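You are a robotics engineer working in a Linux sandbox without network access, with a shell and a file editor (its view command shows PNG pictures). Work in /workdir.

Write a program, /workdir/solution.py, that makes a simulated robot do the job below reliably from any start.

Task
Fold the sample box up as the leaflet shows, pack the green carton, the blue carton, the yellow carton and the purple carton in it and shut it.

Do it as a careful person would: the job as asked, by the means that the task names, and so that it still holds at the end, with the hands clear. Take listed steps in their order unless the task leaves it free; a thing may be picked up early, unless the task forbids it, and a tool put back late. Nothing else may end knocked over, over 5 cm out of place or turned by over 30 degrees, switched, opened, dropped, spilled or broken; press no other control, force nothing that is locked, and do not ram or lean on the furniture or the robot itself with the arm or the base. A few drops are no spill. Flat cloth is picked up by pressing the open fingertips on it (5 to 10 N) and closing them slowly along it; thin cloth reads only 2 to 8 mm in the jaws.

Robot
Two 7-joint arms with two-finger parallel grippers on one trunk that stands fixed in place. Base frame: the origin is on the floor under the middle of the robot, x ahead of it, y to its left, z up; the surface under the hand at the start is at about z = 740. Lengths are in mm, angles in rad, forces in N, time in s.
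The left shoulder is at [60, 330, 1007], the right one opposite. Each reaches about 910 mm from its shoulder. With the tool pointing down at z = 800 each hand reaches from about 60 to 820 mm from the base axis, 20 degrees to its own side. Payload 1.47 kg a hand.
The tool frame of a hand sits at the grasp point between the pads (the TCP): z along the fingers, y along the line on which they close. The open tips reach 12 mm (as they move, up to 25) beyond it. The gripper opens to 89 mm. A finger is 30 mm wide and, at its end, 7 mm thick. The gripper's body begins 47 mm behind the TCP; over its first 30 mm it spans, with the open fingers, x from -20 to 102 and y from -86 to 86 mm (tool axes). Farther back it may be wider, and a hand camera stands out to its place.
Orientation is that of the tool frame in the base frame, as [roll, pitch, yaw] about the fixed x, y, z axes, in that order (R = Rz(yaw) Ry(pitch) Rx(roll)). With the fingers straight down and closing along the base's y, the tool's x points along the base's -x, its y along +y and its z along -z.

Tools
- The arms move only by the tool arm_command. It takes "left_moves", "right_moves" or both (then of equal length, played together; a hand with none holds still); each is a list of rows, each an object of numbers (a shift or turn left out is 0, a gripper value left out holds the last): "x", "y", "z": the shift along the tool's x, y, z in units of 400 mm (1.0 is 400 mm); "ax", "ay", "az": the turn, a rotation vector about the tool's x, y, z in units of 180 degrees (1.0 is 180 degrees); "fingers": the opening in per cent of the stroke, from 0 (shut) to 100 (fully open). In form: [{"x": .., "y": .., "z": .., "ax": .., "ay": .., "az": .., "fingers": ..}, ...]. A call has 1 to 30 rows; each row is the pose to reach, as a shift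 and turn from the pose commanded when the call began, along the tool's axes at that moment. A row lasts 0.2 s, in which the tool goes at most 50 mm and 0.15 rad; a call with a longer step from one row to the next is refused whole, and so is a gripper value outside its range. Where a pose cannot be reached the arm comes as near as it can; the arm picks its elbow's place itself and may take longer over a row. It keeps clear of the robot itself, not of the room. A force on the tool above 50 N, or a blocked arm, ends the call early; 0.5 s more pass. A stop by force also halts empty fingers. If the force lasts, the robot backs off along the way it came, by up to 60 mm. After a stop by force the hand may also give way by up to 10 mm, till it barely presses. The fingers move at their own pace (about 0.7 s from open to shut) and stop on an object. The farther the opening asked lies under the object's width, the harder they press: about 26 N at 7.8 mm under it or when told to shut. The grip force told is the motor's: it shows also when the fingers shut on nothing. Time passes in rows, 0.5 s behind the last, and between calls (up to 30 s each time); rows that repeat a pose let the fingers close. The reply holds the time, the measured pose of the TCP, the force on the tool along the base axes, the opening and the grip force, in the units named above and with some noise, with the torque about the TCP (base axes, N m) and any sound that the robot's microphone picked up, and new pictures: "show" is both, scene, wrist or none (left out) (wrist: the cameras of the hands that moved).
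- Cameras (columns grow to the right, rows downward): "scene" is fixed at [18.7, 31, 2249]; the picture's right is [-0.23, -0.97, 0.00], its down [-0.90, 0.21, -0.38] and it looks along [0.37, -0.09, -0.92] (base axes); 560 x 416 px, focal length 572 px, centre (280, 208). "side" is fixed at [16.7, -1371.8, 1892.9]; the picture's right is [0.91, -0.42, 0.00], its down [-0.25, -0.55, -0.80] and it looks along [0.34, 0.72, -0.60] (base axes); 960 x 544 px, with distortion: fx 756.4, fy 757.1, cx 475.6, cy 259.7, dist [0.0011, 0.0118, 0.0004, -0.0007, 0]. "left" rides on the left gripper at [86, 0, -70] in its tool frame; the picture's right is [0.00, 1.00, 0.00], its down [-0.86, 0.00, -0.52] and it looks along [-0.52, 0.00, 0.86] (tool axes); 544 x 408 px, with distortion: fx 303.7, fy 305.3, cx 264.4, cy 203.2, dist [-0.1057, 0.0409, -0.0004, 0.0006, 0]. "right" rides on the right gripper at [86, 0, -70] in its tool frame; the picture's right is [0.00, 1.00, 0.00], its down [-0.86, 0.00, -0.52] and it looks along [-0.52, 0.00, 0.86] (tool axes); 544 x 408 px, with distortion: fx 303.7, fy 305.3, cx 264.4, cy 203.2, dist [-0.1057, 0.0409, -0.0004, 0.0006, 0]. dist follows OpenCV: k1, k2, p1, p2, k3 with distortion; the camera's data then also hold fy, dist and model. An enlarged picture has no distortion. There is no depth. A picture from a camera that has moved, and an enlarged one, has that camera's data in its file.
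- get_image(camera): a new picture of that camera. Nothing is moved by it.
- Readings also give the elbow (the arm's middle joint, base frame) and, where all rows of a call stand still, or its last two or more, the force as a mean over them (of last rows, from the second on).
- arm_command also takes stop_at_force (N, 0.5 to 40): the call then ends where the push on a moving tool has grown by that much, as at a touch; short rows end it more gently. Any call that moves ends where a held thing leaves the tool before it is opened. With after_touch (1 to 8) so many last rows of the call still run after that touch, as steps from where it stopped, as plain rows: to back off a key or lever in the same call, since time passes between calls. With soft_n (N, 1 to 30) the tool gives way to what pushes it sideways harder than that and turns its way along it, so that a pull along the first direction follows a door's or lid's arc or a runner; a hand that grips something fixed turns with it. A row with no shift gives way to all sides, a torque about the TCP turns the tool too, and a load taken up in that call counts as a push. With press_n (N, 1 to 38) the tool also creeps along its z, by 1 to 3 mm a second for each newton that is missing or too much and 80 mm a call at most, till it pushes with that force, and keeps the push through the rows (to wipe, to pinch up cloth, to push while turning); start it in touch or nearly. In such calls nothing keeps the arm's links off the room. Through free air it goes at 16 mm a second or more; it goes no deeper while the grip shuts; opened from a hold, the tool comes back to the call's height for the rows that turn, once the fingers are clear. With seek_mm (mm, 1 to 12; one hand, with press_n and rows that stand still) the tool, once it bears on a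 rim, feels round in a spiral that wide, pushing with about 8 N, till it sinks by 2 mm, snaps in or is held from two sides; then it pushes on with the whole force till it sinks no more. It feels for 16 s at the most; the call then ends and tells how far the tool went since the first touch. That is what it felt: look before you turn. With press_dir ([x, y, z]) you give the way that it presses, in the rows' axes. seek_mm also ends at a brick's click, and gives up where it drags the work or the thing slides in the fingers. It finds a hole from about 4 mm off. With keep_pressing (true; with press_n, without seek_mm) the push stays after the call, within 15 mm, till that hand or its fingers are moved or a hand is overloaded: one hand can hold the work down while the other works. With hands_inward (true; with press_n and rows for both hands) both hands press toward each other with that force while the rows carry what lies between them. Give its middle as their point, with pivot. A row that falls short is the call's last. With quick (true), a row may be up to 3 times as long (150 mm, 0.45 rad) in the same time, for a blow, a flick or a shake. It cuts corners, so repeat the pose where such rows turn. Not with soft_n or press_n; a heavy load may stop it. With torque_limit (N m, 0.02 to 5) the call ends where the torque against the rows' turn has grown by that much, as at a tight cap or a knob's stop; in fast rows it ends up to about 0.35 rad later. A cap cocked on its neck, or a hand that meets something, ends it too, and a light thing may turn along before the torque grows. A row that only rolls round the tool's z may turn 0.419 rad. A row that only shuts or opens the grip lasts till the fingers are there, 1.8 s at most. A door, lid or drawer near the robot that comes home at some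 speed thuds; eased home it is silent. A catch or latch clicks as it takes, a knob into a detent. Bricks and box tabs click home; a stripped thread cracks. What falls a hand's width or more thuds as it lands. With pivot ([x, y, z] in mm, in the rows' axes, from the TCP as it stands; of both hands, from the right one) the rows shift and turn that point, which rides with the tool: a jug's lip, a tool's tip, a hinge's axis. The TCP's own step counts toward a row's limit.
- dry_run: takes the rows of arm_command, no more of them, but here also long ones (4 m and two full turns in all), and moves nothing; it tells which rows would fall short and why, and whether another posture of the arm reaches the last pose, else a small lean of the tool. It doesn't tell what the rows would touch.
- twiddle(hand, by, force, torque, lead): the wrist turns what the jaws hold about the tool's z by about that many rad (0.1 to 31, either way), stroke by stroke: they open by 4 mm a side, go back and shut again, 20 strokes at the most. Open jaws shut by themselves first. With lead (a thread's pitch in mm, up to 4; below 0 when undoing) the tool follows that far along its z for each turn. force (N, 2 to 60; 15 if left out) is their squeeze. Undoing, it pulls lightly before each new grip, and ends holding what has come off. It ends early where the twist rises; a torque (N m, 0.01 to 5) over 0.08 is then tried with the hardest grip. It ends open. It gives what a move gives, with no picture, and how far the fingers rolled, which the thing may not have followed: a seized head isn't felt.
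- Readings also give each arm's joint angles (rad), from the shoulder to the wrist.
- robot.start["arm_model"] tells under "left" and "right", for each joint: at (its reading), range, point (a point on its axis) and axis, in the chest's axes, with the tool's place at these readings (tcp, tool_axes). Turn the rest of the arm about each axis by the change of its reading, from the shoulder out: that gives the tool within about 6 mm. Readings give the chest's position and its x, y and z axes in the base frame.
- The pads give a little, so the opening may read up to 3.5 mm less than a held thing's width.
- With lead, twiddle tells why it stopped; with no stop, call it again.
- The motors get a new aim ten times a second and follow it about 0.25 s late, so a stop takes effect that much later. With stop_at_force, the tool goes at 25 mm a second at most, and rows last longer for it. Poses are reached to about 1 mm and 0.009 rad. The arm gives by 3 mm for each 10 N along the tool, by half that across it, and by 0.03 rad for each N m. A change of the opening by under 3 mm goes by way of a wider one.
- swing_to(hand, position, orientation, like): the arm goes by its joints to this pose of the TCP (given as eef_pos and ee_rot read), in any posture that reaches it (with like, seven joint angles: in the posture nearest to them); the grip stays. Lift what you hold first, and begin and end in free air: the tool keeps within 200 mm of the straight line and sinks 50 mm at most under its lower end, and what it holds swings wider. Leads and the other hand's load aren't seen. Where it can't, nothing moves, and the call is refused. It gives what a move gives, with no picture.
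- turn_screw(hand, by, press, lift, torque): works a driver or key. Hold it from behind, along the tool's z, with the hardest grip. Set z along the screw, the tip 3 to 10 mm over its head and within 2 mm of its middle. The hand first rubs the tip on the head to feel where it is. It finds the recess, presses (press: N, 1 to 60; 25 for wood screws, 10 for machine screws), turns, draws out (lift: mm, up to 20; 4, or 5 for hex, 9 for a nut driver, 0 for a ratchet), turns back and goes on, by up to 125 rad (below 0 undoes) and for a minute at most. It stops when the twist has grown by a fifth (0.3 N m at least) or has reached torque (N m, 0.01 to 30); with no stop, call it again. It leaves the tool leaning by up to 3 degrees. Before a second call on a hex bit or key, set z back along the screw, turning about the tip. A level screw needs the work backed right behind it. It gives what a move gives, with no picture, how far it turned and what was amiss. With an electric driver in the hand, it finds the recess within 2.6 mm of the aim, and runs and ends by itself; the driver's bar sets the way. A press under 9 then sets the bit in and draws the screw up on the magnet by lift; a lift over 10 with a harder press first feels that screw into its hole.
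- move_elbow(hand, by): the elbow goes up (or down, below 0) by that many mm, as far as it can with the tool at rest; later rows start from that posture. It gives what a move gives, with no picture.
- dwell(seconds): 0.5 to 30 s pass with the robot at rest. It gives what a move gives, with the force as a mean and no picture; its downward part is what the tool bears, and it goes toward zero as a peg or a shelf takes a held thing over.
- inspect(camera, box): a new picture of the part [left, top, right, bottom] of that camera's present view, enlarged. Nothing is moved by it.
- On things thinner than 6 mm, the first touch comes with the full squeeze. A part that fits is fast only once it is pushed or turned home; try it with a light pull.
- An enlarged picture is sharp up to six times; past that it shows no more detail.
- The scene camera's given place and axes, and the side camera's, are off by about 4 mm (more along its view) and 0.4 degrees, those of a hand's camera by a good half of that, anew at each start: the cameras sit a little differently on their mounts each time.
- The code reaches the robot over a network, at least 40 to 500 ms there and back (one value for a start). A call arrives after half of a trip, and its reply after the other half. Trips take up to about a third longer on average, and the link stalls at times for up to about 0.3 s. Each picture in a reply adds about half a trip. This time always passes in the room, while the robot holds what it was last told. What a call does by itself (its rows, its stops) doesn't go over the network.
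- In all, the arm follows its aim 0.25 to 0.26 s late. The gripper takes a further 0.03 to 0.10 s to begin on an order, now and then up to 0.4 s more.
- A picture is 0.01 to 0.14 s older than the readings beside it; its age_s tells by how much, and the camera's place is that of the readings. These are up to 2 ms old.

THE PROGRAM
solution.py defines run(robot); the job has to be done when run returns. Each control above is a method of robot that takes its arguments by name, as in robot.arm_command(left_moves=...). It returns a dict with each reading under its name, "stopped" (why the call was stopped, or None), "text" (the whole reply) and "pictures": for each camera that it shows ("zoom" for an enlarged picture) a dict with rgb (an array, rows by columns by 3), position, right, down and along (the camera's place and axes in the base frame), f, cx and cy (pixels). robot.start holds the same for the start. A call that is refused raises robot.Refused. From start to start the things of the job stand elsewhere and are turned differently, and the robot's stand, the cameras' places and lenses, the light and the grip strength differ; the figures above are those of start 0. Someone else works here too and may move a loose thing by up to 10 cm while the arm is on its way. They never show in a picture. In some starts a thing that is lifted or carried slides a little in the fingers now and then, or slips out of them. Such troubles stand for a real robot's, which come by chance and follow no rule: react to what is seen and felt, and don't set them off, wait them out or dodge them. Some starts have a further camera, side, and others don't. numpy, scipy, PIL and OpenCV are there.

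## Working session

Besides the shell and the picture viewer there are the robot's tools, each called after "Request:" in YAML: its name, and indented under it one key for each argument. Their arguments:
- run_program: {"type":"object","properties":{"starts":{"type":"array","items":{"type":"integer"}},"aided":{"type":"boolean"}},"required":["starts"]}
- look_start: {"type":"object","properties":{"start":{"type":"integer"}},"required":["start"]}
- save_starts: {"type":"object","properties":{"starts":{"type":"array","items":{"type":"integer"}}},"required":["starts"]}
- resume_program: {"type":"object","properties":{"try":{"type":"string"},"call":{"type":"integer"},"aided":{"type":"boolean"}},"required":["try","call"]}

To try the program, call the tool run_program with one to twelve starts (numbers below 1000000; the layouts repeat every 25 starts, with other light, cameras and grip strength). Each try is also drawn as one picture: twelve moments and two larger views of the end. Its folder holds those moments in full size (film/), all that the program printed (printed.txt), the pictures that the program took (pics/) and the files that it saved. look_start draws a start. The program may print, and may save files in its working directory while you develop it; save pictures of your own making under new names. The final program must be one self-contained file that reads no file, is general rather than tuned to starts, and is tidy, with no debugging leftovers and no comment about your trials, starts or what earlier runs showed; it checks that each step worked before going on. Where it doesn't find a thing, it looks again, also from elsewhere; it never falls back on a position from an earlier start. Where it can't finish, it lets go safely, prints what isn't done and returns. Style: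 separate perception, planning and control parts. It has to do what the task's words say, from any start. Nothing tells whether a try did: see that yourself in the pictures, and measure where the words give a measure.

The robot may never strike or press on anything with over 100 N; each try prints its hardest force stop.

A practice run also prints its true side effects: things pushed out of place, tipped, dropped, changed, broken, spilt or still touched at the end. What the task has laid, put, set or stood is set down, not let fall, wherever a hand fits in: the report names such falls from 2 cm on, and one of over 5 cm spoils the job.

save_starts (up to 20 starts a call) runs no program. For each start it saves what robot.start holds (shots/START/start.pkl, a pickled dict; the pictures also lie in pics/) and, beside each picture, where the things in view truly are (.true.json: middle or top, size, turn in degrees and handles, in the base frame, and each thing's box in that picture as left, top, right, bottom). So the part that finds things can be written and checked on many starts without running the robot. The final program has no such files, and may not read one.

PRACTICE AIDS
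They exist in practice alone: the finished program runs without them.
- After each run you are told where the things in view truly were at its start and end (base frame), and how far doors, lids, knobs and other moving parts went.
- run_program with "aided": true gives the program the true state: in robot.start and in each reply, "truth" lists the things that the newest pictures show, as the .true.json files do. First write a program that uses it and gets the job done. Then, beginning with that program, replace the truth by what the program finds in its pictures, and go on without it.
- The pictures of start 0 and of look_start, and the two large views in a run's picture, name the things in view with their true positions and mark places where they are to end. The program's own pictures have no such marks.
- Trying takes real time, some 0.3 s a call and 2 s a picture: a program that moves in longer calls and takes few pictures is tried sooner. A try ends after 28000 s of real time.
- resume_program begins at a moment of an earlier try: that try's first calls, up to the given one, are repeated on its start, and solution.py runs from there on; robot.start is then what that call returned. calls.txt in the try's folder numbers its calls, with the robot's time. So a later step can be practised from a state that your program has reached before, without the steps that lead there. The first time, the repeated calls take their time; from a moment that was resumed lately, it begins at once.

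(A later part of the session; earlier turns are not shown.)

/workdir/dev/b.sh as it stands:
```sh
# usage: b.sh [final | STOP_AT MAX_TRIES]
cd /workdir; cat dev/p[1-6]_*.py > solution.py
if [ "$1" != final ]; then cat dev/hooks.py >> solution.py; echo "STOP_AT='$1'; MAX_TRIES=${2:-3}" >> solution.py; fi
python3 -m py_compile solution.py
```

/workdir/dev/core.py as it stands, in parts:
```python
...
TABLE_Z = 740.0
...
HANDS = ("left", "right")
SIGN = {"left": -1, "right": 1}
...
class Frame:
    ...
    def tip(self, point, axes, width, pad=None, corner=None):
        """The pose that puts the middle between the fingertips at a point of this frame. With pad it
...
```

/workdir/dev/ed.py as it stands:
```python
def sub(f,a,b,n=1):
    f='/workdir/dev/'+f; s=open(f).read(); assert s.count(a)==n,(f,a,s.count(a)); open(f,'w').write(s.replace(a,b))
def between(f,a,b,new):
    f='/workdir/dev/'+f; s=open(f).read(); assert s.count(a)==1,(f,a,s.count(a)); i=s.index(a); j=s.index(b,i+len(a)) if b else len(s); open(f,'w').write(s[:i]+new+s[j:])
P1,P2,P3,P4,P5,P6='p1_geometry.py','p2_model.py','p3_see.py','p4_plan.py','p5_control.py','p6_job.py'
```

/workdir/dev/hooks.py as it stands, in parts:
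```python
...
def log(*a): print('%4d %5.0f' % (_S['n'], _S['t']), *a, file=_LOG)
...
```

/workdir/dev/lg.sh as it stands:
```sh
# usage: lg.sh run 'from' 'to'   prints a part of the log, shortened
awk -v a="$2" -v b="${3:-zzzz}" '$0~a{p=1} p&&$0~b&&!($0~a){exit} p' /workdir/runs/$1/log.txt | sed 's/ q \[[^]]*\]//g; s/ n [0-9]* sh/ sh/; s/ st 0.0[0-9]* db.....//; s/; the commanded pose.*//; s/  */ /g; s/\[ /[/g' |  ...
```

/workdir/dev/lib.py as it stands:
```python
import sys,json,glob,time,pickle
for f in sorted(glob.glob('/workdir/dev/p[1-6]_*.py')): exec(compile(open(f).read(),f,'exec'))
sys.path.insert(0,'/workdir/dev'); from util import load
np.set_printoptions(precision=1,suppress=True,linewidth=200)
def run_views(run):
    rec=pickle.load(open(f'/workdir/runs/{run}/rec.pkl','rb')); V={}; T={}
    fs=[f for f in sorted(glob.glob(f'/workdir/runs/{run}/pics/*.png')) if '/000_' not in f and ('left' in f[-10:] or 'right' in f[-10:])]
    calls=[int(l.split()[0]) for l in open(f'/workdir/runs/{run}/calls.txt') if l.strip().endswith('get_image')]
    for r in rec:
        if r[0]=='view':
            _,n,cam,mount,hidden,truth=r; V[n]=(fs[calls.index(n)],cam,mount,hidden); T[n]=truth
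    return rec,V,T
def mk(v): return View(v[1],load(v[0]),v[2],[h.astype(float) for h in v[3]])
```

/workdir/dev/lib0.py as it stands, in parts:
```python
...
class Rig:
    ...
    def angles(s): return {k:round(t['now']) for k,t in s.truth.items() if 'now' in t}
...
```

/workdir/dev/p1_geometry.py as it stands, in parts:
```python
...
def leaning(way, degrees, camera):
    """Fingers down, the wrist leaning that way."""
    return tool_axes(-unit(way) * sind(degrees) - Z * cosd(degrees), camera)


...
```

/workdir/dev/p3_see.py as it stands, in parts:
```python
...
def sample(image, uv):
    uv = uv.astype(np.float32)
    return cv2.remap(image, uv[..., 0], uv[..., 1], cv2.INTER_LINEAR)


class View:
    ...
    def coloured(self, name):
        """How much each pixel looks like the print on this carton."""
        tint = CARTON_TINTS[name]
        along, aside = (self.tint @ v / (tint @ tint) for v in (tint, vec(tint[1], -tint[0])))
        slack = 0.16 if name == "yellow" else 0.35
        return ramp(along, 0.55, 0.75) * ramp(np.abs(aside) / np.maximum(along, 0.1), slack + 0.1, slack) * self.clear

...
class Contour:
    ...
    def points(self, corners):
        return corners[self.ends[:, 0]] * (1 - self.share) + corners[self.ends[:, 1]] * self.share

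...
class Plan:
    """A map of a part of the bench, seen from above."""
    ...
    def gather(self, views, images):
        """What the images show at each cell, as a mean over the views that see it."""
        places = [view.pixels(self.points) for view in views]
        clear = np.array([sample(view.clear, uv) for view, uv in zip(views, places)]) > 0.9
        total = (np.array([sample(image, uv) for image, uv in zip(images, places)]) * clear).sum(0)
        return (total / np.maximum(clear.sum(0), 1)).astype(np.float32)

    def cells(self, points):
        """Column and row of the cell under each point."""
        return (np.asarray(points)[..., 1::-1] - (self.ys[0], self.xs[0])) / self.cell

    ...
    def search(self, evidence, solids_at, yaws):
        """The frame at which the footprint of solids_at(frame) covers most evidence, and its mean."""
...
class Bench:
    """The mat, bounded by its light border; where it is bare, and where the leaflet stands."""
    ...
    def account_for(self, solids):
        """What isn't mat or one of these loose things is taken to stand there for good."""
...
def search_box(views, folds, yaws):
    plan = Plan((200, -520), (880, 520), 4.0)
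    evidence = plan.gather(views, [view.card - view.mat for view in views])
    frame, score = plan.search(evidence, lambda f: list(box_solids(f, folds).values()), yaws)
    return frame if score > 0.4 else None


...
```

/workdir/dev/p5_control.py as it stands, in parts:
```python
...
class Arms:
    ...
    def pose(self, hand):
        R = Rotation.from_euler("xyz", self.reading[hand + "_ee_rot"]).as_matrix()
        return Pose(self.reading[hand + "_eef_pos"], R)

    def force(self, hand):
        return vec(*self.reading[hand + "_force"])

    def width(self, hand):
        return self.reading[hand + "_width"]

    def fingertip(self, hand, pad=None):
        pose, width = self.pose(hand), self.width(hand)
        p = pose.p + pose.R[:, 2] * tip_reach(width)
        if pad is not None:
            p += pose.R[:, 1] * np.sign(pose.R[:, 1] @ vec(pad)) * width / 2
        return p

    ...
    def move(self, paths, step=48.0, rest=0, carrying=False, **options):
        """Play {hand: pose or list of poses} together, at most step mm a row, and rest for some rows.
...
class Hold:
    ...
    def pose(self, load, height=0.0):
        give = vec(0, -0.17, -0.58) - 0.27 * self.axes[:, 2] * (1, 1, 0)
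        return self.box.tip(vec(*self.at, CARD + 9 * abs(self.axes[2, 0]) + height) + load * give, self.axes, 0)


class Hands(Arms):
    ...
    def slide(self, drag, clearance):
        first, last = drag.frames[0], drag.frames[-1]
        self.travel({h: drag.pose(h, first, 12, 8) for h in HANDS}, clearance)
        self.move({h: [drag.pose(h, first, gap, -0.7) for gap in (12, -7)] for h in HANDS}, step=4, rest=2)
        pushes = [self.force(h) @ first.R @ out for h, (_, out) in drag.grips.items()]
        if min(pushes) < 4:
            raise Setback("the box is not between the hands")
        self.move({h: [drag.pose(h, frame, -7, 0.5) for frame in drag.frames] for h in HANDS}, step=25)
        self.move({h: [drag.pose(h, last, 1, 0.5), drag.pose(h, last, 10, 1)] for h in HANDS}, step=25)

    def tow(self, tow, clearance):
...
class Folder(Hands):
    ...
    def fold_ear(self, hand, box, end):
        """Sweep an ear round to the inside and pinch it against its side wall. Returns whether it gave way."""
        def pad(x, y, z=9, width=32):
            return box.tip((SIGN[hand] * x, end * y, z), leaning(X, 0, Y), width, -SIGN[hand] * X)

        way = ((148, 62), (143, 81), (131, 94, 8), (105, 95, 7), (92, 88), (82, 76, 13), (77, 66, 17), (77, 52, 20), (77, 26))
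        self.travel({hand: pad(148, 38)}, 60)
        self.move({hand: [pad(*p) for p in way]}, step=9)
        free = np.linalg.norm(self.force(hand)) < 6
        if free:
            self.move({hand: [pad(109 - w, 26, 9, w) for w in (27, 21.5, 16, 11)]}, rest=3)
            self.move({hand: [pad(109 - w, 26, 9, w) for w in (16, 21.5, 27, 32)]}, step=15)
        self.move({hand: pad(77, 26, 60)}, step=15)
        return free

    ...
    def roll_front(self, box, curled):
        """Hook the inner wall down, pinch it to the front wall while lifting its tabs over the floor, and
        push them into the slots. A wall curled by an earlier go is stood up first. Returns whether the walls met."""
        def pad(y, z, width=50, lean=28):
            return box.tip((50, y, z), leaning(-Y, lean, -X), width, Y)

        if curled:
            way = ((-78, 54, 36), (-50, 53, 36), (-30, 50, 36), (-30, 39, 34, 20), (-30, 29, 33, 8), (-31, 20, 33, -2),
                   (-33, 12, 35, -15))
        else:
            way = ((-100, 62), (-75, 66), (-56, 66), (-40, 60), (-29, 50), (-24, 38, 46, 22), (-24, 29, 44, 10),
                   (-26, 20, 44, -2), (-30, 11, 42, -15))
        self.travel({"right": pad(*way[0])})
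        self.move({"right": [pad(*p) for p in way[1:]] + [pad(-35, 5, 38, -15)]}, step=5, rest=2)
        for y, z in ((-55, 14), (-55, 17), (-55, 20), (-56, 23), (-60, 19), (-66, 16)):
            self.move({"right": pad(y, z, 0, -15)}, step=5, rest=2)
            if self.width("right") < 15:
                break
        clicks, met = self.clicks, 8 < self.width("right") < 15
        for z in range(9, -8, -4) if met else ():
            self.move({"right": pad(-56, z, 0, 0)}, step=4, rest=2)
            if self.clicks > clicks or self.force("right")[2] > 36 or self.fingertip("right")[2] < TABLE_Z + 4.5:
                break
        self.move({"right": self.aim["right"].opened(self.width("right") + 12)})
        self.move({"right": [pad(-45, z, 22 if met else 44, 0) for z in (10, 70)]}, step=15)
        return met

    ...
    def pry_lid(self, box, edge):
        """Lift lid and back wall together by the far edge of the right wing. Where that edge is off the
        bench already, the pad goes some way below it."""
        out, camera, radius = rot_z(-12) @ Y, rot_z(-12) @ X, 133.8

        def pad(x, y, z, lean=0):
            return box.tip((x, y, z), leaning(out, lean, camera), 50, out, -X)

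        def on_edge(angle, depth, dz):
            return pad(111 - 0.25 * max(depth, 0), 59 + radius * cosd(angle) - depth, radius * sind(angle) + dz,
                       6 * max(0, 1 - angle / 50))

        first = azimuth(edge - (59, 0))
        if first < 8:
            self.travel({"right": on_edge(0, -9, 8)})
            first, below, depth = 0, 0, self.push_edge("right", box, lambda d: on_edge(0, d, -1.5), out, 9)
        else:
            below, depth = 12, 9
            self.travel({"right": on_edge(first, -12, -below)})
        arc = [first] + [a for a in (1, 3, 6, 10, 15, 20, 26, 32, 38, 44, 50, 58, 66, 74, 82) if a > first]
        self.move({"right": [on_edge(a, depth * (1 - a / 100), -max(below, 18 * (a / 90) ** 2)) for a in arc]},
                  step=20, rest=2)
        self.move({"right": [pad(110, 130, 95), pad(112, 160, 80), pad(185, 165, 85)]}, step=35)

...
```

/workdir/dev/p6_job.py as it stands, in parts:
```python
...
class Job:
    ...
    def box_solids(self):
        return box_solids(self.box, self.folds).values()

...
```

View /tmp/m.png

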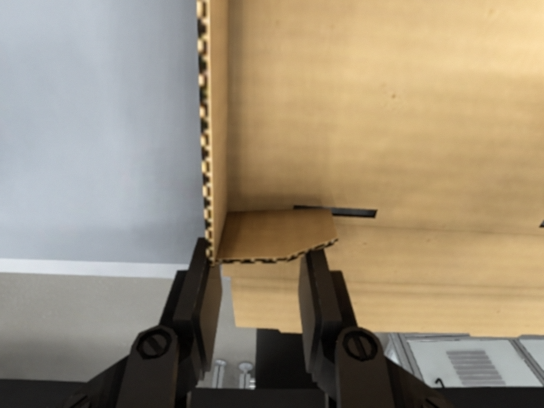

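```bash
cd /workdir; cat > dev/x_ear.py <<'E'
def experiment(job,H):
    box,hand,end=job.box,'left',-1
    def pad(x, y, z=9, width=32):
        return box.tip((SIGN[hand] * x, end * y, z), leaning(X, 0, Y), width, -SIGN[hand] * X)
    A=lambda: angles(job,('left',),('left side','left front ear','left back ear','front'))
    way = ((148, 62), (143, 81), (131, 94, 8, 39), (105, 95, 7, 39), (88, 87, 7, 39), (75, 75, 9, 39), (76, 65, 16, 39), (78, 57, 21, 39), (77,48,19))
    H.move({hand: [pad(*p) for p in way[:-1]]}, step=9); A()
    H.move({hand: [pad(*way[-1]),pad(77,26)]}, step=9); A()
E
python3 dev/rx.py 070_start105 107 dev/x_ear.py
```

```text
(no output)
```

Request:
resume_program:
  try: "070_start105"
  call: 107
  aided: true

```text
start 105: the program ran to its end; ended at 239 s after 4 calls; force stops 0; side effects: sb box is still touched; sb box left front ear is still touched; picture: runs/073_start105/film.png
truly, at the start (base frame, mm): sample box middle [640.0, 69.0, 742.0], turned 125.0 degrees; green carton middle [774.0, 256.0, 750.0], turned -131.0 degrees; sample box inside top [639.0, 68.0, 743.0], turned 125.0 degrees; blue carton middle [490.0, 219.0, 750.0], turned -8.0 degrees; yellow carton middle [615.0, -331.0, 750.0], turned 86.0 degrees; purple carton middle [719.0, -234.0, 750.0], turned 11.0 degrees; sample box left lid wing middle [582.0, -111.0, 742.0], turned to 0.0 degrees (shut 90.0, open 0.0); sample box right back ear middle [507.0, 128.0, 742.0], turned to 0.0 degrees (shut 90.0, open 0.0); sample box right lid wing middle [451.0, 78.0, 742.0], turned to 0.0 degrees (shut 90.0, open 0.0); sample box right side middle [569.0, 171.0, 742.0], turned to -0.0 degrees (shut 90.0, open 0.0); sample box lid flap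 middle [463.0, -54.0, 742.0], turned to -0.0 degrees (shut 90.0, open 0.0); sample box left back ear middle [648.0, -76.0, 742.0], turned to 0.0 degrees (shut 90.0, open 0.0); sample box lid middle [518.0, -15.0, 742.0], turned to 0.0 degrees (shut 90.0, open 0.0); green plug middle [527.0, -482.0, 746.0], turned 177.0 degrees; black plug middle [564.0, -482.0, 746.0], turned 177.0 degrees; sample box right front ear middle [633.0, 215.0, 742.0], turned to -0.0 degrees (shut 90.0, open 0.0)
truly, at the end (base frame, mm): sample box middle [488.0, -19.0, 741.0], turned -89.0 degrees; green carton middle [774.0, 256.0, 750.0], turned -131.0 degrees; sample box inside top [490.0, -19.0, 743.0], turned -89.0 degrees; blue carton middle [489.0, 238.0, 750.0], turned -90.0 degrees; yellow carton middle [615.0, -331.0, 750.0], turned 86.0 degrees; purple carton middle [720.0, -250.0, 750.0], turned 90.0 degrees; sample box left front ear middle [447.0, 73.0, 759.0], turned to 138.2 degrees (shut 90.0, open 0.0); sample box left side middle [487.0, 88.0, 759.0], turned to 90.6 degrees (shut 90.0, open 0.0); sample box right side middle [489.0, -124.0, 759.0], turned to 92.2 degrees (shut 90.0, open 0.0); sample box left back ear middle [542.0, 68.0, 759.0], turned to 91.7 degrees (shut 90.0, open 0.0); sample box back wall middle [565.0, -18.0, 741.0], turned to 0.2 degrees (shut 90.0, open 0.0); sample box front wall middle [411.0, -19.0, 742.0], turned to 0.1 degrees (shut 90.0, open 0.0); sample box right back ear middle [560.0, -137.0, 759.0], turned to -39.6 degrees (shut 90.0, open 0.0); sample box right front ear middle [417.0, -139.0, 759.0], turned to -39.6 degrees (shut 90.0, open 0.0); sample box wall top middle [390.0, -19.0, 742.0], turned to 0.2 degrees (shut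 90.0, open 0.0); sample box inner wall middle [370.0, -20.0, 742.0], turned to -0.1 degrees (shut 90.0, open 0.0)
truly, parts that move: sample box left lid wing turns from 90 (shut) to 0 (open) degrees: 0 at the start, 0 to 0 on the way, 0 at the end; sample box right back ear turns from 90 (shut) to 0 (open) degrees: 0 at the start, -39.6 to 0 on the way, -39.6 at the end; sample box right lid wing turns from 90 (shut) to 0 (open) degrees: 0 at the start, 0 to 0 on the way, 0 at the end; sample box right side turns from 90 (shut) to 0 (open) degrees: -0 at the start, -0 to 92.2 on the way, 92.2 at the end; sample box lid flap turns from 90 (shut) to 0 (open) degrees: -0 at the start, -0 to -0 on the way, -0 at the end; sample box left back ear turns from 90 (shut) to 0 (open) degrees: 0 at the start, 0 to 91.7 on the way, 91.7 at the end; sample box lid turns from 90 (shut) to 0 (open) degrees: 0 at the start, 0 to 0 on the way, 0 at the end; sample box right front ear turns from 90 (shut) to 0 (open) degrees: -0 at the start, -39.6 to -0 on the way, -39.6 at the end
```

```bash
cd /workdir; R=$(ls -t runs | head -1); echo $R; W=170 sh dev/lg.sh $R '.'; W=150 sh dev/lg.sh 070_start105 'STEP fold_back +0' 'STEP fold_back +2' | grep -v "retire" | head -40;  W=150 sh dev/lg.sh 070_start254 'STEP fold_back +0' 'STEP fold_back +1' | grep -v "retire" | tail -12
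```

```text
073_start105
 108 238 . experiment L tip [-96.6 -57.5 23.2] F [0.7 -0.8 0. ] w 39.1 g 0 (r F [1. -0.2 21.5])
 109 238 ANG ls=80.0 lfe=111.0 lbe=91.7 fw=0.1 box 488.0 -18.6 -89.4
 110 239 . experiment L tip [-91.9 -26.6 10.4] F [-0. -0.1 0.3] w 32.6 g 1 (r F [0.9 -0.9 20.9])
 111 239 ANG ls=90.6 lfe=138.2 lbe=91.7 fw=0.1 box 488.0 -18.6 -89.4
 259 514 STEP fold_back 0
 261 518 . hold/release L tip [-33.3 15.7 14.6] F [0.2 0.4 0.6] w 0.2 g 23
 262 522 . hold/travel L tip [-29.3 -19.9 40.4] F [0. 0. -0.1] w 0.2 g 23
 263 524 . hold/travel L tip [-30.2 -25.2 15. ] F [-0.4 -0.4 -0.9] w 0.2 g 23
 264 526 . hold_floor/hold L tip [-30.5 -21.2 5.7] F [-3.9 -2.9 21.3] w 0.2 g 22
 265 527 . hold/bear L tip [-30.5 -21.2 5.6] F [-5.5 -5.1 28.2] w 0.2 g 22
 266 530 . sight/travel (l F [-4. -4.3 27.4]) R tip [65. 2.8 244.9] F [-0.4 0.3 -0.6] w 88.7 g 0
 267 530 SEE ok at 486 -20 270.5 moved [-1.6 0.5 0. ] err [-0.2 -0.2 -0.5] sh 0.92 iw=86/91 bw=-0/0 lid=0/?
 268 534 . pry_lid/travel (l F [-5.3 -5.3 27. ]) R tip [121.1 175.4 42.1] F [0. 0.3 0.6] w 50.1 g 0
 269 536 . pry_lid/travel (l F [-3.5 -4.2 27.7]) R tip [119.1 173.6 8.2] F [-0.5 -0.4 0.2] w 50.1 g 0
 270 538 . pry_lid/push_edge (l F [-3.6 -5. 28.1]) R tip [123.9 161.2 4.2] F [3.8 9.2 0.2] w 51.6 g 5
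 271 542 . fold_back/pry_lid (l F [-3.7 -4.5 26.9]) R tip [123. 48.1 117.8] F [0.2 -0.4 -0.4] w 49.8 g 0
 272 544 . fold_back/pry_lid (l F [-3.4 -3.1 27.5]) R tip [193.8 138.4 86.1] F [0.2 -0.5 -0.5] w 49.8 g 0
 273 548 . sight/travel (l F [-3. -3.9 27.8]) R tip [64.9 1. 243.6] F [0. 0.1 -0.2] w 89.2 g 0
 274 548 SEE ok at 484 -21 269.5 moved [-1.5 -1.3 -1. ] err [0. -0.7 -0.5] sh 0.91 iw=86/91 bw=0/1 lid=-0/?
 274 548 NOT DONE fold_back 
 274 548 STEP fold_back 1
 275 553 . pry_lid/travel (l F [-2.8 -3. 26.8]) R tip [119.4 175.8 40.6] F [-0. 0.7 0.6] w 49.8 g 0
 276 554 . pry_lid/travel (l F [-1.6 -3.5 25.5]) R tip [122.8 172.6 13.4] F [0.5 0.6 0.6] w 49.8 g 0
 277 557 . pry_lid/push_edge (l F [-1.6 -5. 27.2]) R tip [121.2 163.3 2.9] F [1.2 9.2 1.9] w 51.4 g 4
 278 562 . fold_back/pry_lid (l F [-2.1 -4.9 26.9]) R tip [120.5 49.3 116.9] F [0.2 0.7 0.2] w 50.0 g 0
 279 563 . fold_back/pry_lid (l F [-2.6 -3.9 25.8]) R tip [192.4 140.7 85.2] F [-0.9 0.2 0.2] w 50.0 g 0
 280 567 . sight/travel (l F [-1.7 -4.1 25.7]) R tip [66.3 5.8 240.8] F [0.5 1. -0.3] w 88.8 g 0
 281 567 SEE ok at 484 -23 268.4 moved [-0.5 -1.1 -1.1] err [-0. -0.2 -0.5] sh 0.90 iw=86/91 bw=2/2 lid=-2/?
 281 567 NOT DONE fold_back 
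 284 576 . survey/travel L tip [-282.2 -128.1 414.8] F [0.3 -0.1 -0.2] w 88.6 g 0 R tip [239.3 -117.2 417.3] F [-0.9 0.2 -0.3] w 88.8 g 0
 287 578 . survey/travel L tip [-302. 0.1 408.8] F [0.5 0.5 -0.3] w 88.6 g 0 R tip [252.5 14.7 404.2] F [0.4 0.3 0. ] w 88.8 g 0
 289 578 FIND green ('773 255 48', array([-1. , -0.5, -1.2]), (750.0, 0))
 289 578 FIND blue ('487 237 90', array([-1.7, -0.5, 0. ]), (750.0, 0))
 289 578 FIND yellow None
 289 578 FIND purple ('719 -250 91', array([-1.2, 0.4, 0.8]), (750.0, 0))
 190 406 . hold_floor/hold L tip [-28.8 -22.7 5.6] F [-4.5 -4.2 26.4] w 0.0 g 22
 191 407 . hold/bear L tip [-28.7 -22.7 5.5] F [-5. -5.3 31.8] w 0.0 g 22
 192 410 . sight/travel (l F [-4.5 -4.9 30.4]) R tip [66.6 33.3 243.3] F [0.6 0.6 -0.2] w 88.9 g 0
 193 410 SEE ok at 370 -19 270.6 moved [-0.7 0.7 -0. ] err [-0.7 0. -0.2] sh 0.95 iw=86/90 bw=0/0 lid=-0/?
 194 414 . pry_lid/travel (l F [-4.6 -4.5 31.6]) R tip [115.9 173.6 42.8] F [0.7 1. 0.2] w 50.0 g 0
 195 416 . pry_lid/travel (l F [-4.5 -4. 30.1]) R tip [124.4 173.8 10.3] F [-0.1 0.1 -0.5] w 50.0 g 0
 196 418 . pry_lid/push_edge (l F [-5.6 -4.6 31.1]) R tip [122. 161.5 5.1] F [4.9 10.3 -0.3] w 51.8 g 5
 197 423 . fold_back/pry_lid (l F [-3.9 -3.8 31. ]) R tip [120.1 50.5 120.3] F [-0.3 0.4 -0.2] w 50.2 g 0
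 198 424 . fold_back/pry_lid (l F [-3.2 -3.2 31.7]) R tip [195.3 137.8 86. ] F [1. 0.2 0.7] w 50.2 g 0
 199 428 . sight/travel (l F [-4. -3.4 29.5]) R tip [66.5 32.9 248.5] F [-0.4 0.5 -1. ] w 88.9 g 0
 200 428 SEE ok at 369 -20 269.7 moved [-1.2 -1.2 -0.9] err [-0.7 -0.4 -0.3] sh 0.94 iw=86/90 bw=1/1 lid=-2/?
 200 428 NOT DONE fold_back 
```

```bash
cd /workdir; python3 - <<'E'
exec(open('/workdir/dev/ed.py').read())
sub(P5,'''        """Sweep an ear round to the inside and pinch it against its side wall. Returns whether it gave way."""''','''        """Sweep an ear round to the inside, lifting its tip over the slot in the floor, and pinch it
        against its side wall. Returns whether it gave way."""''')
sub(P5,"""        way = ((148, 62), (143, 81), (131, 94, 8), (105, 95, 7), (92, 88), (82, 76, 13), (77, 66, 17), (77, 52, 20), (77, 26))
""","""        way = ((148, 62), (143, 81), (131, 94, 8, 39), (105, 95, 7, 39), (88, 87, 7, 39), (75, 75, 9, 39),
               (76, 65, 16, 39), (78, 57, 20, 39), (77, 48, 19), (77, 26))
""")
E
cat > /tmp/e.py <<'E'
import re,glob,numpy as np
np.set_printoptions(precision=1,suppress=True,linewidth=200)
R=[]
for f in sorted(glob.glob('/workdir/runs/0[5-7]*/log.txt')):
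    cur=None;tr=[]
    for l in open(f):
        m=re.search(r'R tip \[([^\]]*)\] F \[([^\]]*)\]',l)
        if 'pry_lid/travel' in l: tr.append(np.array(m.group(1).split(),float))
        if 'pry_lid/push_edge' in l: cur=[f.split('/')[-2],tr[-2],tr[-1]]+[np.array(g.split(),float) for g in m.groups()]
        elif cur and 'SEE ok' in l:
            R.append(cur+[int(re.search(r'bw=(-?\d+)',l).group(1))]); cur=None
print(len(R))
for r in R:
    if r[5]<15: print(*r)
G=[r for r in R if r[5]>=15]
for k in (1,2,3,4): print(np.percentile([r[k] for r in G],(2,25,50,75,98),axis=0).T.round(1).tolist())
E
python3 /tmp/e.py; grep -n "def tip" -A16 dev/p1_geometry.py dev/p2_model.py | cut -d- -f3- | head -40
```

```text
dev/p1_geometry.py:83:def tip_reach(width):
    """How far the fingertips stand beyond the TCP at this opening."""
    return math.sqrt(55.0 ** 2 - (width / 2 - 9.0) ** 2) - 30.0


class Pose:
    """A TCP pose in the base frame, with an opening in mm (None keeps the last)."""

    def __init__(self, p, R, width=None):
        self.p, self.R, self.width = vec(p), R, width

    def shifted(self, *d):
        return Pose(self.p + vec(*d), self.R, self.width)

    def at_least(self, height):
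        """The same pose, raised if need be till the fingertips are this high over the table."""
        return self.shifted(0, 0, max(0.0, TABLE_Z + height + tip_reach(0) - self.p[2]))

dev/p1_geometry.py:121:    def tip(self, point, axes, width, pad=None, corner=None):
        """The pose that puts the middle between the fingertips at a point of this frame. With pad it
        is the finger that lies in that direction, with corner the tip's corner in that direction."""
        p = vec(point) - axes[:, 2] * tip_reach(width)
        if pad is not None:
            p -= axes[:, 1] * np.sign(axes[:, 1] @ vec(pad)) * width / 2
        if corner is not None:
            p -= axes[:, 0] * np.sign(axes[:, 0] @ vec(corner)) * FINGER_WIDTH / 2
        return Pose(self.to_base(p), self.R @ axes, width)Traceback (most recent call last):
  File "/tmp/e.py", line 9, in <module>
    if 'pry_lid/push_edge' in l: cur=[f.split('/')[-2],tr[-2],tr[-1]]+[np.array(g.split(),float) for g in m.groups()]
                                                       ~~^^^^
IndexError: list index out of range
```

```bash
cd /workdir; sed -i 's/cur=None;tr=\[\]/cur=None;tr=[np.zeros(3)]/' /tmp/e.py; python3 /tmp/e.py; grep -n "wing" dev/p2_model.py
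```

```text
62
056_start13 [0. 0. 0.] [119.  172.8  11.9] [122.1 161.7   3.1] [2.6 7.7 0.5] 12
056_start14 [0. 0. 0.] [121.2 174.   13.9] [122.7 161.4   3.4] [ 3.8  9.5 -0.1] 14
056_start15 [0. 0. 0.] [121.9 179.4  10.8] [122.6 161.1   3.4] [ 3.8  9.8 -0.5] 2
056_start17 [0. 0. 0.] [123.3 173.5   9.9] [121.4 162.2   3. ] [2.5 9.6 0.7] 14
056_start22 [0. 0. 0.] [121.7 175.8   9.1] [121.9 162.1   4.8] [4.4 9.5 0.2] 12
056_start3 [0. 0. 0.] [120.9 175.5  12.2] [121.1 162.2   3.1] [2.8 9.1 0.8] 13
056_start34 [0. 0. 0.] [122.3 174.6  10.3] [123.  161.1   2.8] [ 4.7 10.   0.3] 14
056_start49 [0. 0. 0.] [121.9 175.2  10.8] [121.9 161.1   3.1] [ 3.3  8.3 -0.5] 14
057_start17 [120.5 174.   40.3] [120.  173.8   9.5] [120.1 163.3   2.9] [1.9 8.2 0.8] 10
057_start17 [118.9 174.1  41.4] [122.1 176.   11.9] [121.5 162.7   3.1] [0.5 6.8 2.1] 9
057_start17 [119.8 175.1  40.9] [120.1 174.3  12.6] [121.4 161.7   4.4] [2.2 7.4 0.2] 12
057_start22 [120.2 172.9  40.6] [120.3 175.   10.9] [121.6 162.9   3.3] [2.1 8.2 0.7] 13
057_start26 [121.1 176.   41.9] [121.  173.    9.8] [124.3 161.1   3.5] [3.9 9.4 0.5] 12
057_start27 [124.3 175.8  45. ] [120.7 174.7   9.4] [121.2 163.1   2.8] [ 3.6 10.5  1.4] 8
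057_start27 [117.4 178.6  42. ] [122.8 170.8  11.6] [125.7 158.9   4.1] [ 5.1 10.5  1.1] 11
057_start29 [120.2 173.5  41.7] [121.9 174.6  11.6] [122.7 162.1   3.1] [ 2.7  8.  -0.1] 14
057_start31 [118.6 176.8  43. ] [121.7 173.2  10.7] [123.5 162.    2.9] [3.9 8.5 0.1] 12
057_start32 [120.4 174.9  42.1] [119.2 173.8  10.8] [122.7 160.7   4.5] [4.8 9.7 0.3] 14
057_start33 [120.7 174.6  41.1] [120.7 173.9   9.9] [123.3 161.7   3.2] [3.2 9.4 0.1] 12
057_start35 [119.4 173.8  40.3] [122.7 174.8  12.5] [123.8 161.8   6.1] [ 4.2  9.7 -0.3] 1
057_start35 [119.  174.6  39.6] [121.  174.1  11.4] [122.3 161.6   4.9] [ 3.2  9.7 -0.2] 4
057_start36 [122.5 174.5  40. ] [119.5 176.   12.5] [121.6 162.8   5.2] [ 3.4  9.5 -0.4] 3
057_start44 [122.  173.1  41.1] [121.7 175.5  12.4] [121.6 162.3   4. ] [2.  7.6 0.4] 6
060_start27 [119.  175.7  41.7] [122.7 174.7  12.1] [120.7 163.1   3.5] [3.3 9.1 0.1] 14
060_start35 [122.7 175.1  39. ] [120.2 175.2  12.7] [123.5 161.9   3.7] [ 4.5  9.1 -0.2] 14
060_start36 [120.7 174.3  41. ] [121.9 175.3  11.1] [121.6 161.5   3. ] [3.6 8.7 0.4] 13
060_start39 [120.2 175.7  43.7] [120.1 173.1  12.2] [122.7 161.1   3.2] [4.1 8.6 0.4] 13
061_start35 [120.9 172.4  40.6] [121.1 176.8  11.7] [122.8 161.2   4. ] [ 4.4  9.7 -0.7] 12
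061_start36 [120.2 172.4  41.5] [121.6 175.6  10.2] [121.5 162.3   3.2] [ 4.8 10.  -0.2] 13
061_start38 [118.9 176.5  41.4] [121.3 174.   12. ] [121.6 162.4   3.1] [2.8 7.6 0.3] 10
062_start12 [124.  173.   43.7] [118.5 175.4  10.7] [122.6 161.4   3. ] [3.  9.3 1.7] 12
062_start21 [119.9 174.3  41.5] [120.7 175.1  10. ] [121.  162.4   3.1] [3.2 9.7 1.3] 13
062_start22 [121.9 174.9  39.6] [121.1 174.8   9.7] [123.2 161.2   3.4] [3.9 9.6 0. ] 14
062_start23 [121.1 175.2  41.7] [120.3 172.7  11.1] [122.1 162.3   3. ] [3.  7.8 0.9] 11
064_start12 [121.9 173.8  42.9] [119.5 174.   10.5] [123.1 161.5   3.7] [ 3.2  8.4 -0.1] 14
064_start21 [119.9 175.3  43.1] [120.  174.1  10.4] [120.9 163.    3. ] [3.4 7.2 0.2] 14
064_start22 [120.1 177.2  45.9] [120.7 172.9   6.2] [122.9 162.2   3.3] [2.8 7.8 0. ] 14
064_start23 [121.  175.8  41.9] [120.5 172.   10.7] [121.7 162.4   3.1] [2.9 7.5 0.9] 11
070_start105 [121.1 175.4  42.1] [119.1 173.6   8.2] [123.9 161.2   4.2] [3.8 9.2 0.2] 0
070_start105 [119.4 175.8  40.6] [122.8 172.6  13.4] [121.2 163.3   2.9] [1.2 9.2 1.9] 2
070_start205 [120.8 174.5  41.7] [120.3 174.5  11.1] [121.8 161.5   3. ] [2.2 9.2 1.3] 12
070_start206 [121.4 175.9  40.3] [120.7 174.7  10.5] [122.7 160.9   3.2] [2.7 7.9 0.4] 14
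070_start218 [122.6 177.   40.3] [119.3 173.7  12.3] [122.6 161.5   3. ] [4.3 8.8 0.7] 14
070_start223 [120.9 176.   40.5] [121.8 173.4  10.6] [121.8 162.6   3.3] [ 3.2  9.4 -0.2] 9
070_start233 [120.  174.3  41.9] [121.1 175.   10.2] [122.2 161.6   3.2] [1.8 7.4 0.3] 14
070_start248 [121.4 174.6  42.8] [119.  174.2  10.9] [122.7 162.1   3.1] [3.  9.4 0.5] 12
070_start254 [115.9 173.6  42.8] [124.4 173.8  10.3] [122.  161.5   5.1] [ 4.9 10.3 -0.3] 1
070_start254 [121.7 174.6  42. ] [119.6 174.    9.4] [121.5 162.2   4.8] [4.6 9.9 1.4] 11
070_start267 [122.4 174.2  41.4] [121.2 174.5  11.1] [121.9 161.5   3.3] [ 4.   9.  -0.7] 13
[[0.0, 119.0, 120.3, 121.9, 123.9], [0.0, 172.0, 173.4, 173.6, 178.8], [0.0, 10.8, 40.6, 41.8, 42.9]]
[[117.1, 118.6, 119.7, 120.7, 121.7], [171.3, 174.0, 174.7, 175.0, 176.6], [9.1, 10.4, 10.7, 11.0, 11.4]]
[[121.2, 121.5, 122.1, 123.1, 124.0], [161.1, 161.7, 161.8, 162.2, 162.9], [2.9, 3.2, 3.3, 3.6, 4.5]]
[[2.0, 2.6, 3.0, 3.3, 4.2], [7.2, 8.5, 8.8, 9.1, 9.3], [-0.5, -0.4, 0.1, 0.9, 1.8]]
36:            "wing": ("lid", (102, 0, 1.5), (1, 0, 0),
```

```bash
cd /workdir; for r in $(grep -l "retry fold_front" runs/0[5-7]*/printed.txt | cut -d/ -f2); do echo "== $r"; W=250 sh dev/lg.sh $r 'STEP fold_front +0' 'STEP fold_back' | grep -A1 "roll_front/travel\|SEE\|SETBACK" | grep "fold_front/roll_front\|SEE\|SETBACK" | sed 's/(l F[^)]*)//; s/moved \[[^]]*\]//; s/. fold_front.roll_front//' | cut -c1-110; done
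```

```text
== 053_start16
 124 286 SEE ok at 412 -23 -89.2  err [1.7 -0.6 0.2] sh 0.75 fw=49/50 wt=44/40
 153 324 SEE ok at 409 -23 -91.4  err [0.2 -0. -0.3] sh 0.97 fw=53/42 wt=32/55 iw=60/37
 174 358 SEE ok at 403 -23 -94.7  err [0.1 -0.1 -0.4] sh 0.91 fw=60/52 wt=32/56 iw=60/37
== 053_start2
 131 329 SEE ok at 378 -24 -88.6  err [0.5 -0.6 0.4] sh 0.97 fw=50/50 wt=44/41
 154 364 SETBACK stopped in row 4 (left hand): the force on the tool passed its limit at 50 N (the readings ar
 165 386 SEE ok at 380 -27 -88.4  err [0.2 -0.2 -0.2] sh 0.59 wt=44/55 iw=0/39
 186 420 SEE ok at 376 -30 -90.9  err [-0.1 -0.2 0.1] sh 0.95 fw=64/52 wt=48/55 iw=2/39
== 053_start24
 122 309 SEE ok at 494 -19 -89.4  err [-1.4 0.4 -0.4] sh 0.90 fw=48/50 wt=44/40 ls=89/85
 151 354 SEE ok at 491 -21 -91.1  err [-1.9 1.1 -0.1] sh 0.96 fw=50/42 wt=32/56 iw=60/36
 172 389 SEE ok at 486 -22 -93.9  err [-1.5 1.1 -0.4] sh 0.93 fw=58/52 wt=32/56 iw=60/39
== 055_start2
 133 333 SEE ok at 378 -25 -88.6  err [0.4 -0.7 0.4] sh 0.94 fw=49/50 wt=45/40 rfe=91/96
 143 358 SEE ok at 377 -23 -89.4  err [-0.3 -0.6 -0.4] sh 0.89 fw=57/52 wt=48/56
 177 402 SEE ok at 378 -24 -89.4  err [-0.7 0.1 0. ] sh 0.95 fw=90/89
== 055_start24
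 122 311 SEE ok at 493 -19 -89.1  err [-0.7 0.2 -0.1] sh 0.93 fw=46/50 wt=49/41
 132 336 SEE ok at 492 -19 -89.5  err [-1.8 0.4 -0.1] sh 0.88 fw=60/52 wt=48/56 iw=2/28
 141 356 SEE ok at 483 -19 -90.2  err [-1.1 -0. -0.1] sh 0.74 fw=60/52 wt=48/56 iw=2/28
 147 369 SEE ok at 483 -18 -90.4  err [-1.6 -0.2 -0.4] sh 0.90 fw=60/52 wt=48/56 iw=2/28
 183 417 SEE ok at 485 -19 -90.3  err [-1.6 0.8 -0.1] sh 0.96 fw=89/89 wt=92/88 iw=86/91
== 055_start9
 154 357 SEE ok at 379 -21 -89.0  err [1.3 0.6 0.2] sh 0.89 fw=49/50 wt=43/39 rfe=91/97
 164 380 SEE ok at 378 -19 -89.8  err [0. 0.3 -0.3] sh 0.87 fw=57/52 wt=48/56
 200 425 SEE ok at 379 -20 -89.7  err [-0.2 1. -0.4] sh 0.95 fw=89/89 iw=86/90
== 056_start14
 143 330 SEE ok at 374 -19 -90.2  err [-0.5 -0.4 -0.2] sh 0.76 fw=49/50 wt=41/40 rfe=91/95
 145 341   R tip [48.3 -49.4 12.4] F [0.6 4.2 5.5] w 38.8 g 1
 155 356 SETBACK stopped in row 2 (right hand): the force on the tool passed its limit at 60 N (the readings a
 170 383 SEE ok at 371 -18 -90.7  err [-1.2 0.4 -0.6] sh 0.68 fw=49/89 wt=41/93 iw=2/86
 173 396   R tip [50.3 -53.3 9.4] F [-0.1 -0.1 1.1] w 38.5 g 0
 186 416 SEE ok at 372 -18 -90.7  err [-1.5 0.2 -0.3] sh 0.94 fw=89/89
== 064_start22
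 156 341 SEE ok at 409 -23 -88.5  err [1. -1.5 0.2] sh 0.88 fw=50/50 wt=40/39
 158 353   R tip [49.2 -50.2 15.5] F [0.3 -3.8 5.5] w 39.2 g 2
 171 372 SEE ok at 411 -22 -88.3  err [0.7 -1.3 -0.3] sh 0.86 fw=47/51 wt=40/34
 174 385   R tip [48.3 -46.6 14.4] F [-1.9 4.6 6.7] w 39.7 g 2
 188 406 SEE ok at 411 -22 -88.3  err [0.1 -1.3 -0.4] sh 0.96 fw=90/89 wt=92/87 iw=86/92
== 070_start233
 133 307 SEE ok at 412 -19 -89.7  err [-0.8 -0.1 -0.3] sh 0.73 fw=51/50 wt=36/40
 135 318   R tip [49.3 -48.8 14.2] F [1.5 3.5 5.9] w 39.0 g 2
 145 333 SEE ok at 411 -19 -90.1  err [-1.2 -0.2 -0.1] sh 0.94 fw=53/52 iw=30/35
 148 344   R tip [49.1 -52.7 20.5] F [2.1 -7.7 17.5] w 62.6 g 11
 153 353 SETBACK stopped in row 4 (right hand): the force on the tool passed its limit at 60 N (the readings a
 174 390 SEE ok at 420 -18 -89.9  err [-1.8 0. -0.2] sh 0.96 iw=30/35
 177 401   R tip [48.3 -53.2 11.6] F [0.6 -1.6 5.4] w 38.0 g 1
 190 422 SEE ok at 422 -18 -90.0  err [-1.8 0.6 -0.4] sh 0.99 fw=89/89
```

```bash
cd /workdir; python3 - <<'E'
exec(open('/workdir/dev/ed.py').read())
sub(P5,"lambda d: on_edge(0, d, -1.5), out, 9)","lambda d: on_edge(0, d, -2.8), out, 9)")
sub(P5,"""        clicks, met = self.clicks, 8 < self.width("right") < 15
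""","""        clicks, met = self.clicks, 8 < self.width("right") < 15 and self.fingertip("right")[2] < TABLE_Z + 28
""")
sub(P5,"""        self.move({h: [drag.pose(h, frame, -7, 0.5) for frame in drag.frames] for h in HANDS}, step=25)
        self.move({h: [drag.pose(h, last, 1, 0.5), drag.pose(h, last, 10, 1)] for h in HANDS}, step=25)
""","""        z = {h: 0.5 + 0.25 * max(0, self.force(h)[2] - 10) for h in HANDS}
        self.move({h: [drag.pose(h, frame, -7, z[h]) for frame in drag.frames] for h in HANDS}, step=25)
        self.move({h: [drag.pose(h, last, 1, z[h]), drag.pose(h, last, 10, z[h] + 0.5)] for h in HANDS}, step=25)
""")
E
cat > /tmp/e.py <<'E'
exec(open('/workdir/dev/lib.py').read())
import multiprocessing as mp
def one(run):
    rec,V,T=run_views(run); ns=sorted(V); out=[]
    vs=[mk(V[k]) for k in ns[:4]]; b=Bench(vs); f=search_box(vs,{},range(-180,180,3)); b.account_for(box_solids(f,{}).values())
    for l in open(f'/workdir/runs/{run}/log.txt'):
        m=re.match(r' *(\d+) +\d+ FIND (\w+) None',l)
        if m:
            n,name=int(m.group(1)),m.group(2); ks=[k for k in ns if n-5<=k<=n]; views=[mk(V[k]) for k in ks]
            plan = Plan((b.front - 20, b.right - 70), (b.front + 540, b.left + 20), 3.0, TABLE_Z + 14)
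            colour = plan.gather(views, [view.coloured(name) for view in views]); colour[sample(b.tall, b.plan.cells(plan.points)) > 0] = 0
            _, amount, _, (j, i) = cv2.minMaxLoc(cv2.GaussianBlur(colour, (0, 0), 7))
            t={}; [t.update(T[k]) for k in ks]
            out.append((run,n,name,len(ks),round(amount,3),plan.points[i,j],t.get(name+' carton',{}).get('centre')))
    return out
for r in sum(mp.Pool(4).map(one,[r.split('/')[-1] for r in sorted(glob.glob('/workdir/runs/070*'))]),[]): print(*r)
E
python3 /tmp/e.py
```

```text
070_start105 151 yellow 4 0.009 [486.9  22.  754. ] [615.0, -331.0, 750.0]
070_start105 289 yellow 4 0.005 [468.9  10.  754. ] [615.0, -331.0, 750.0]
```

```bash
cd /workdir; sh dev/b.sh '' 8
```

```text
(no output)
```

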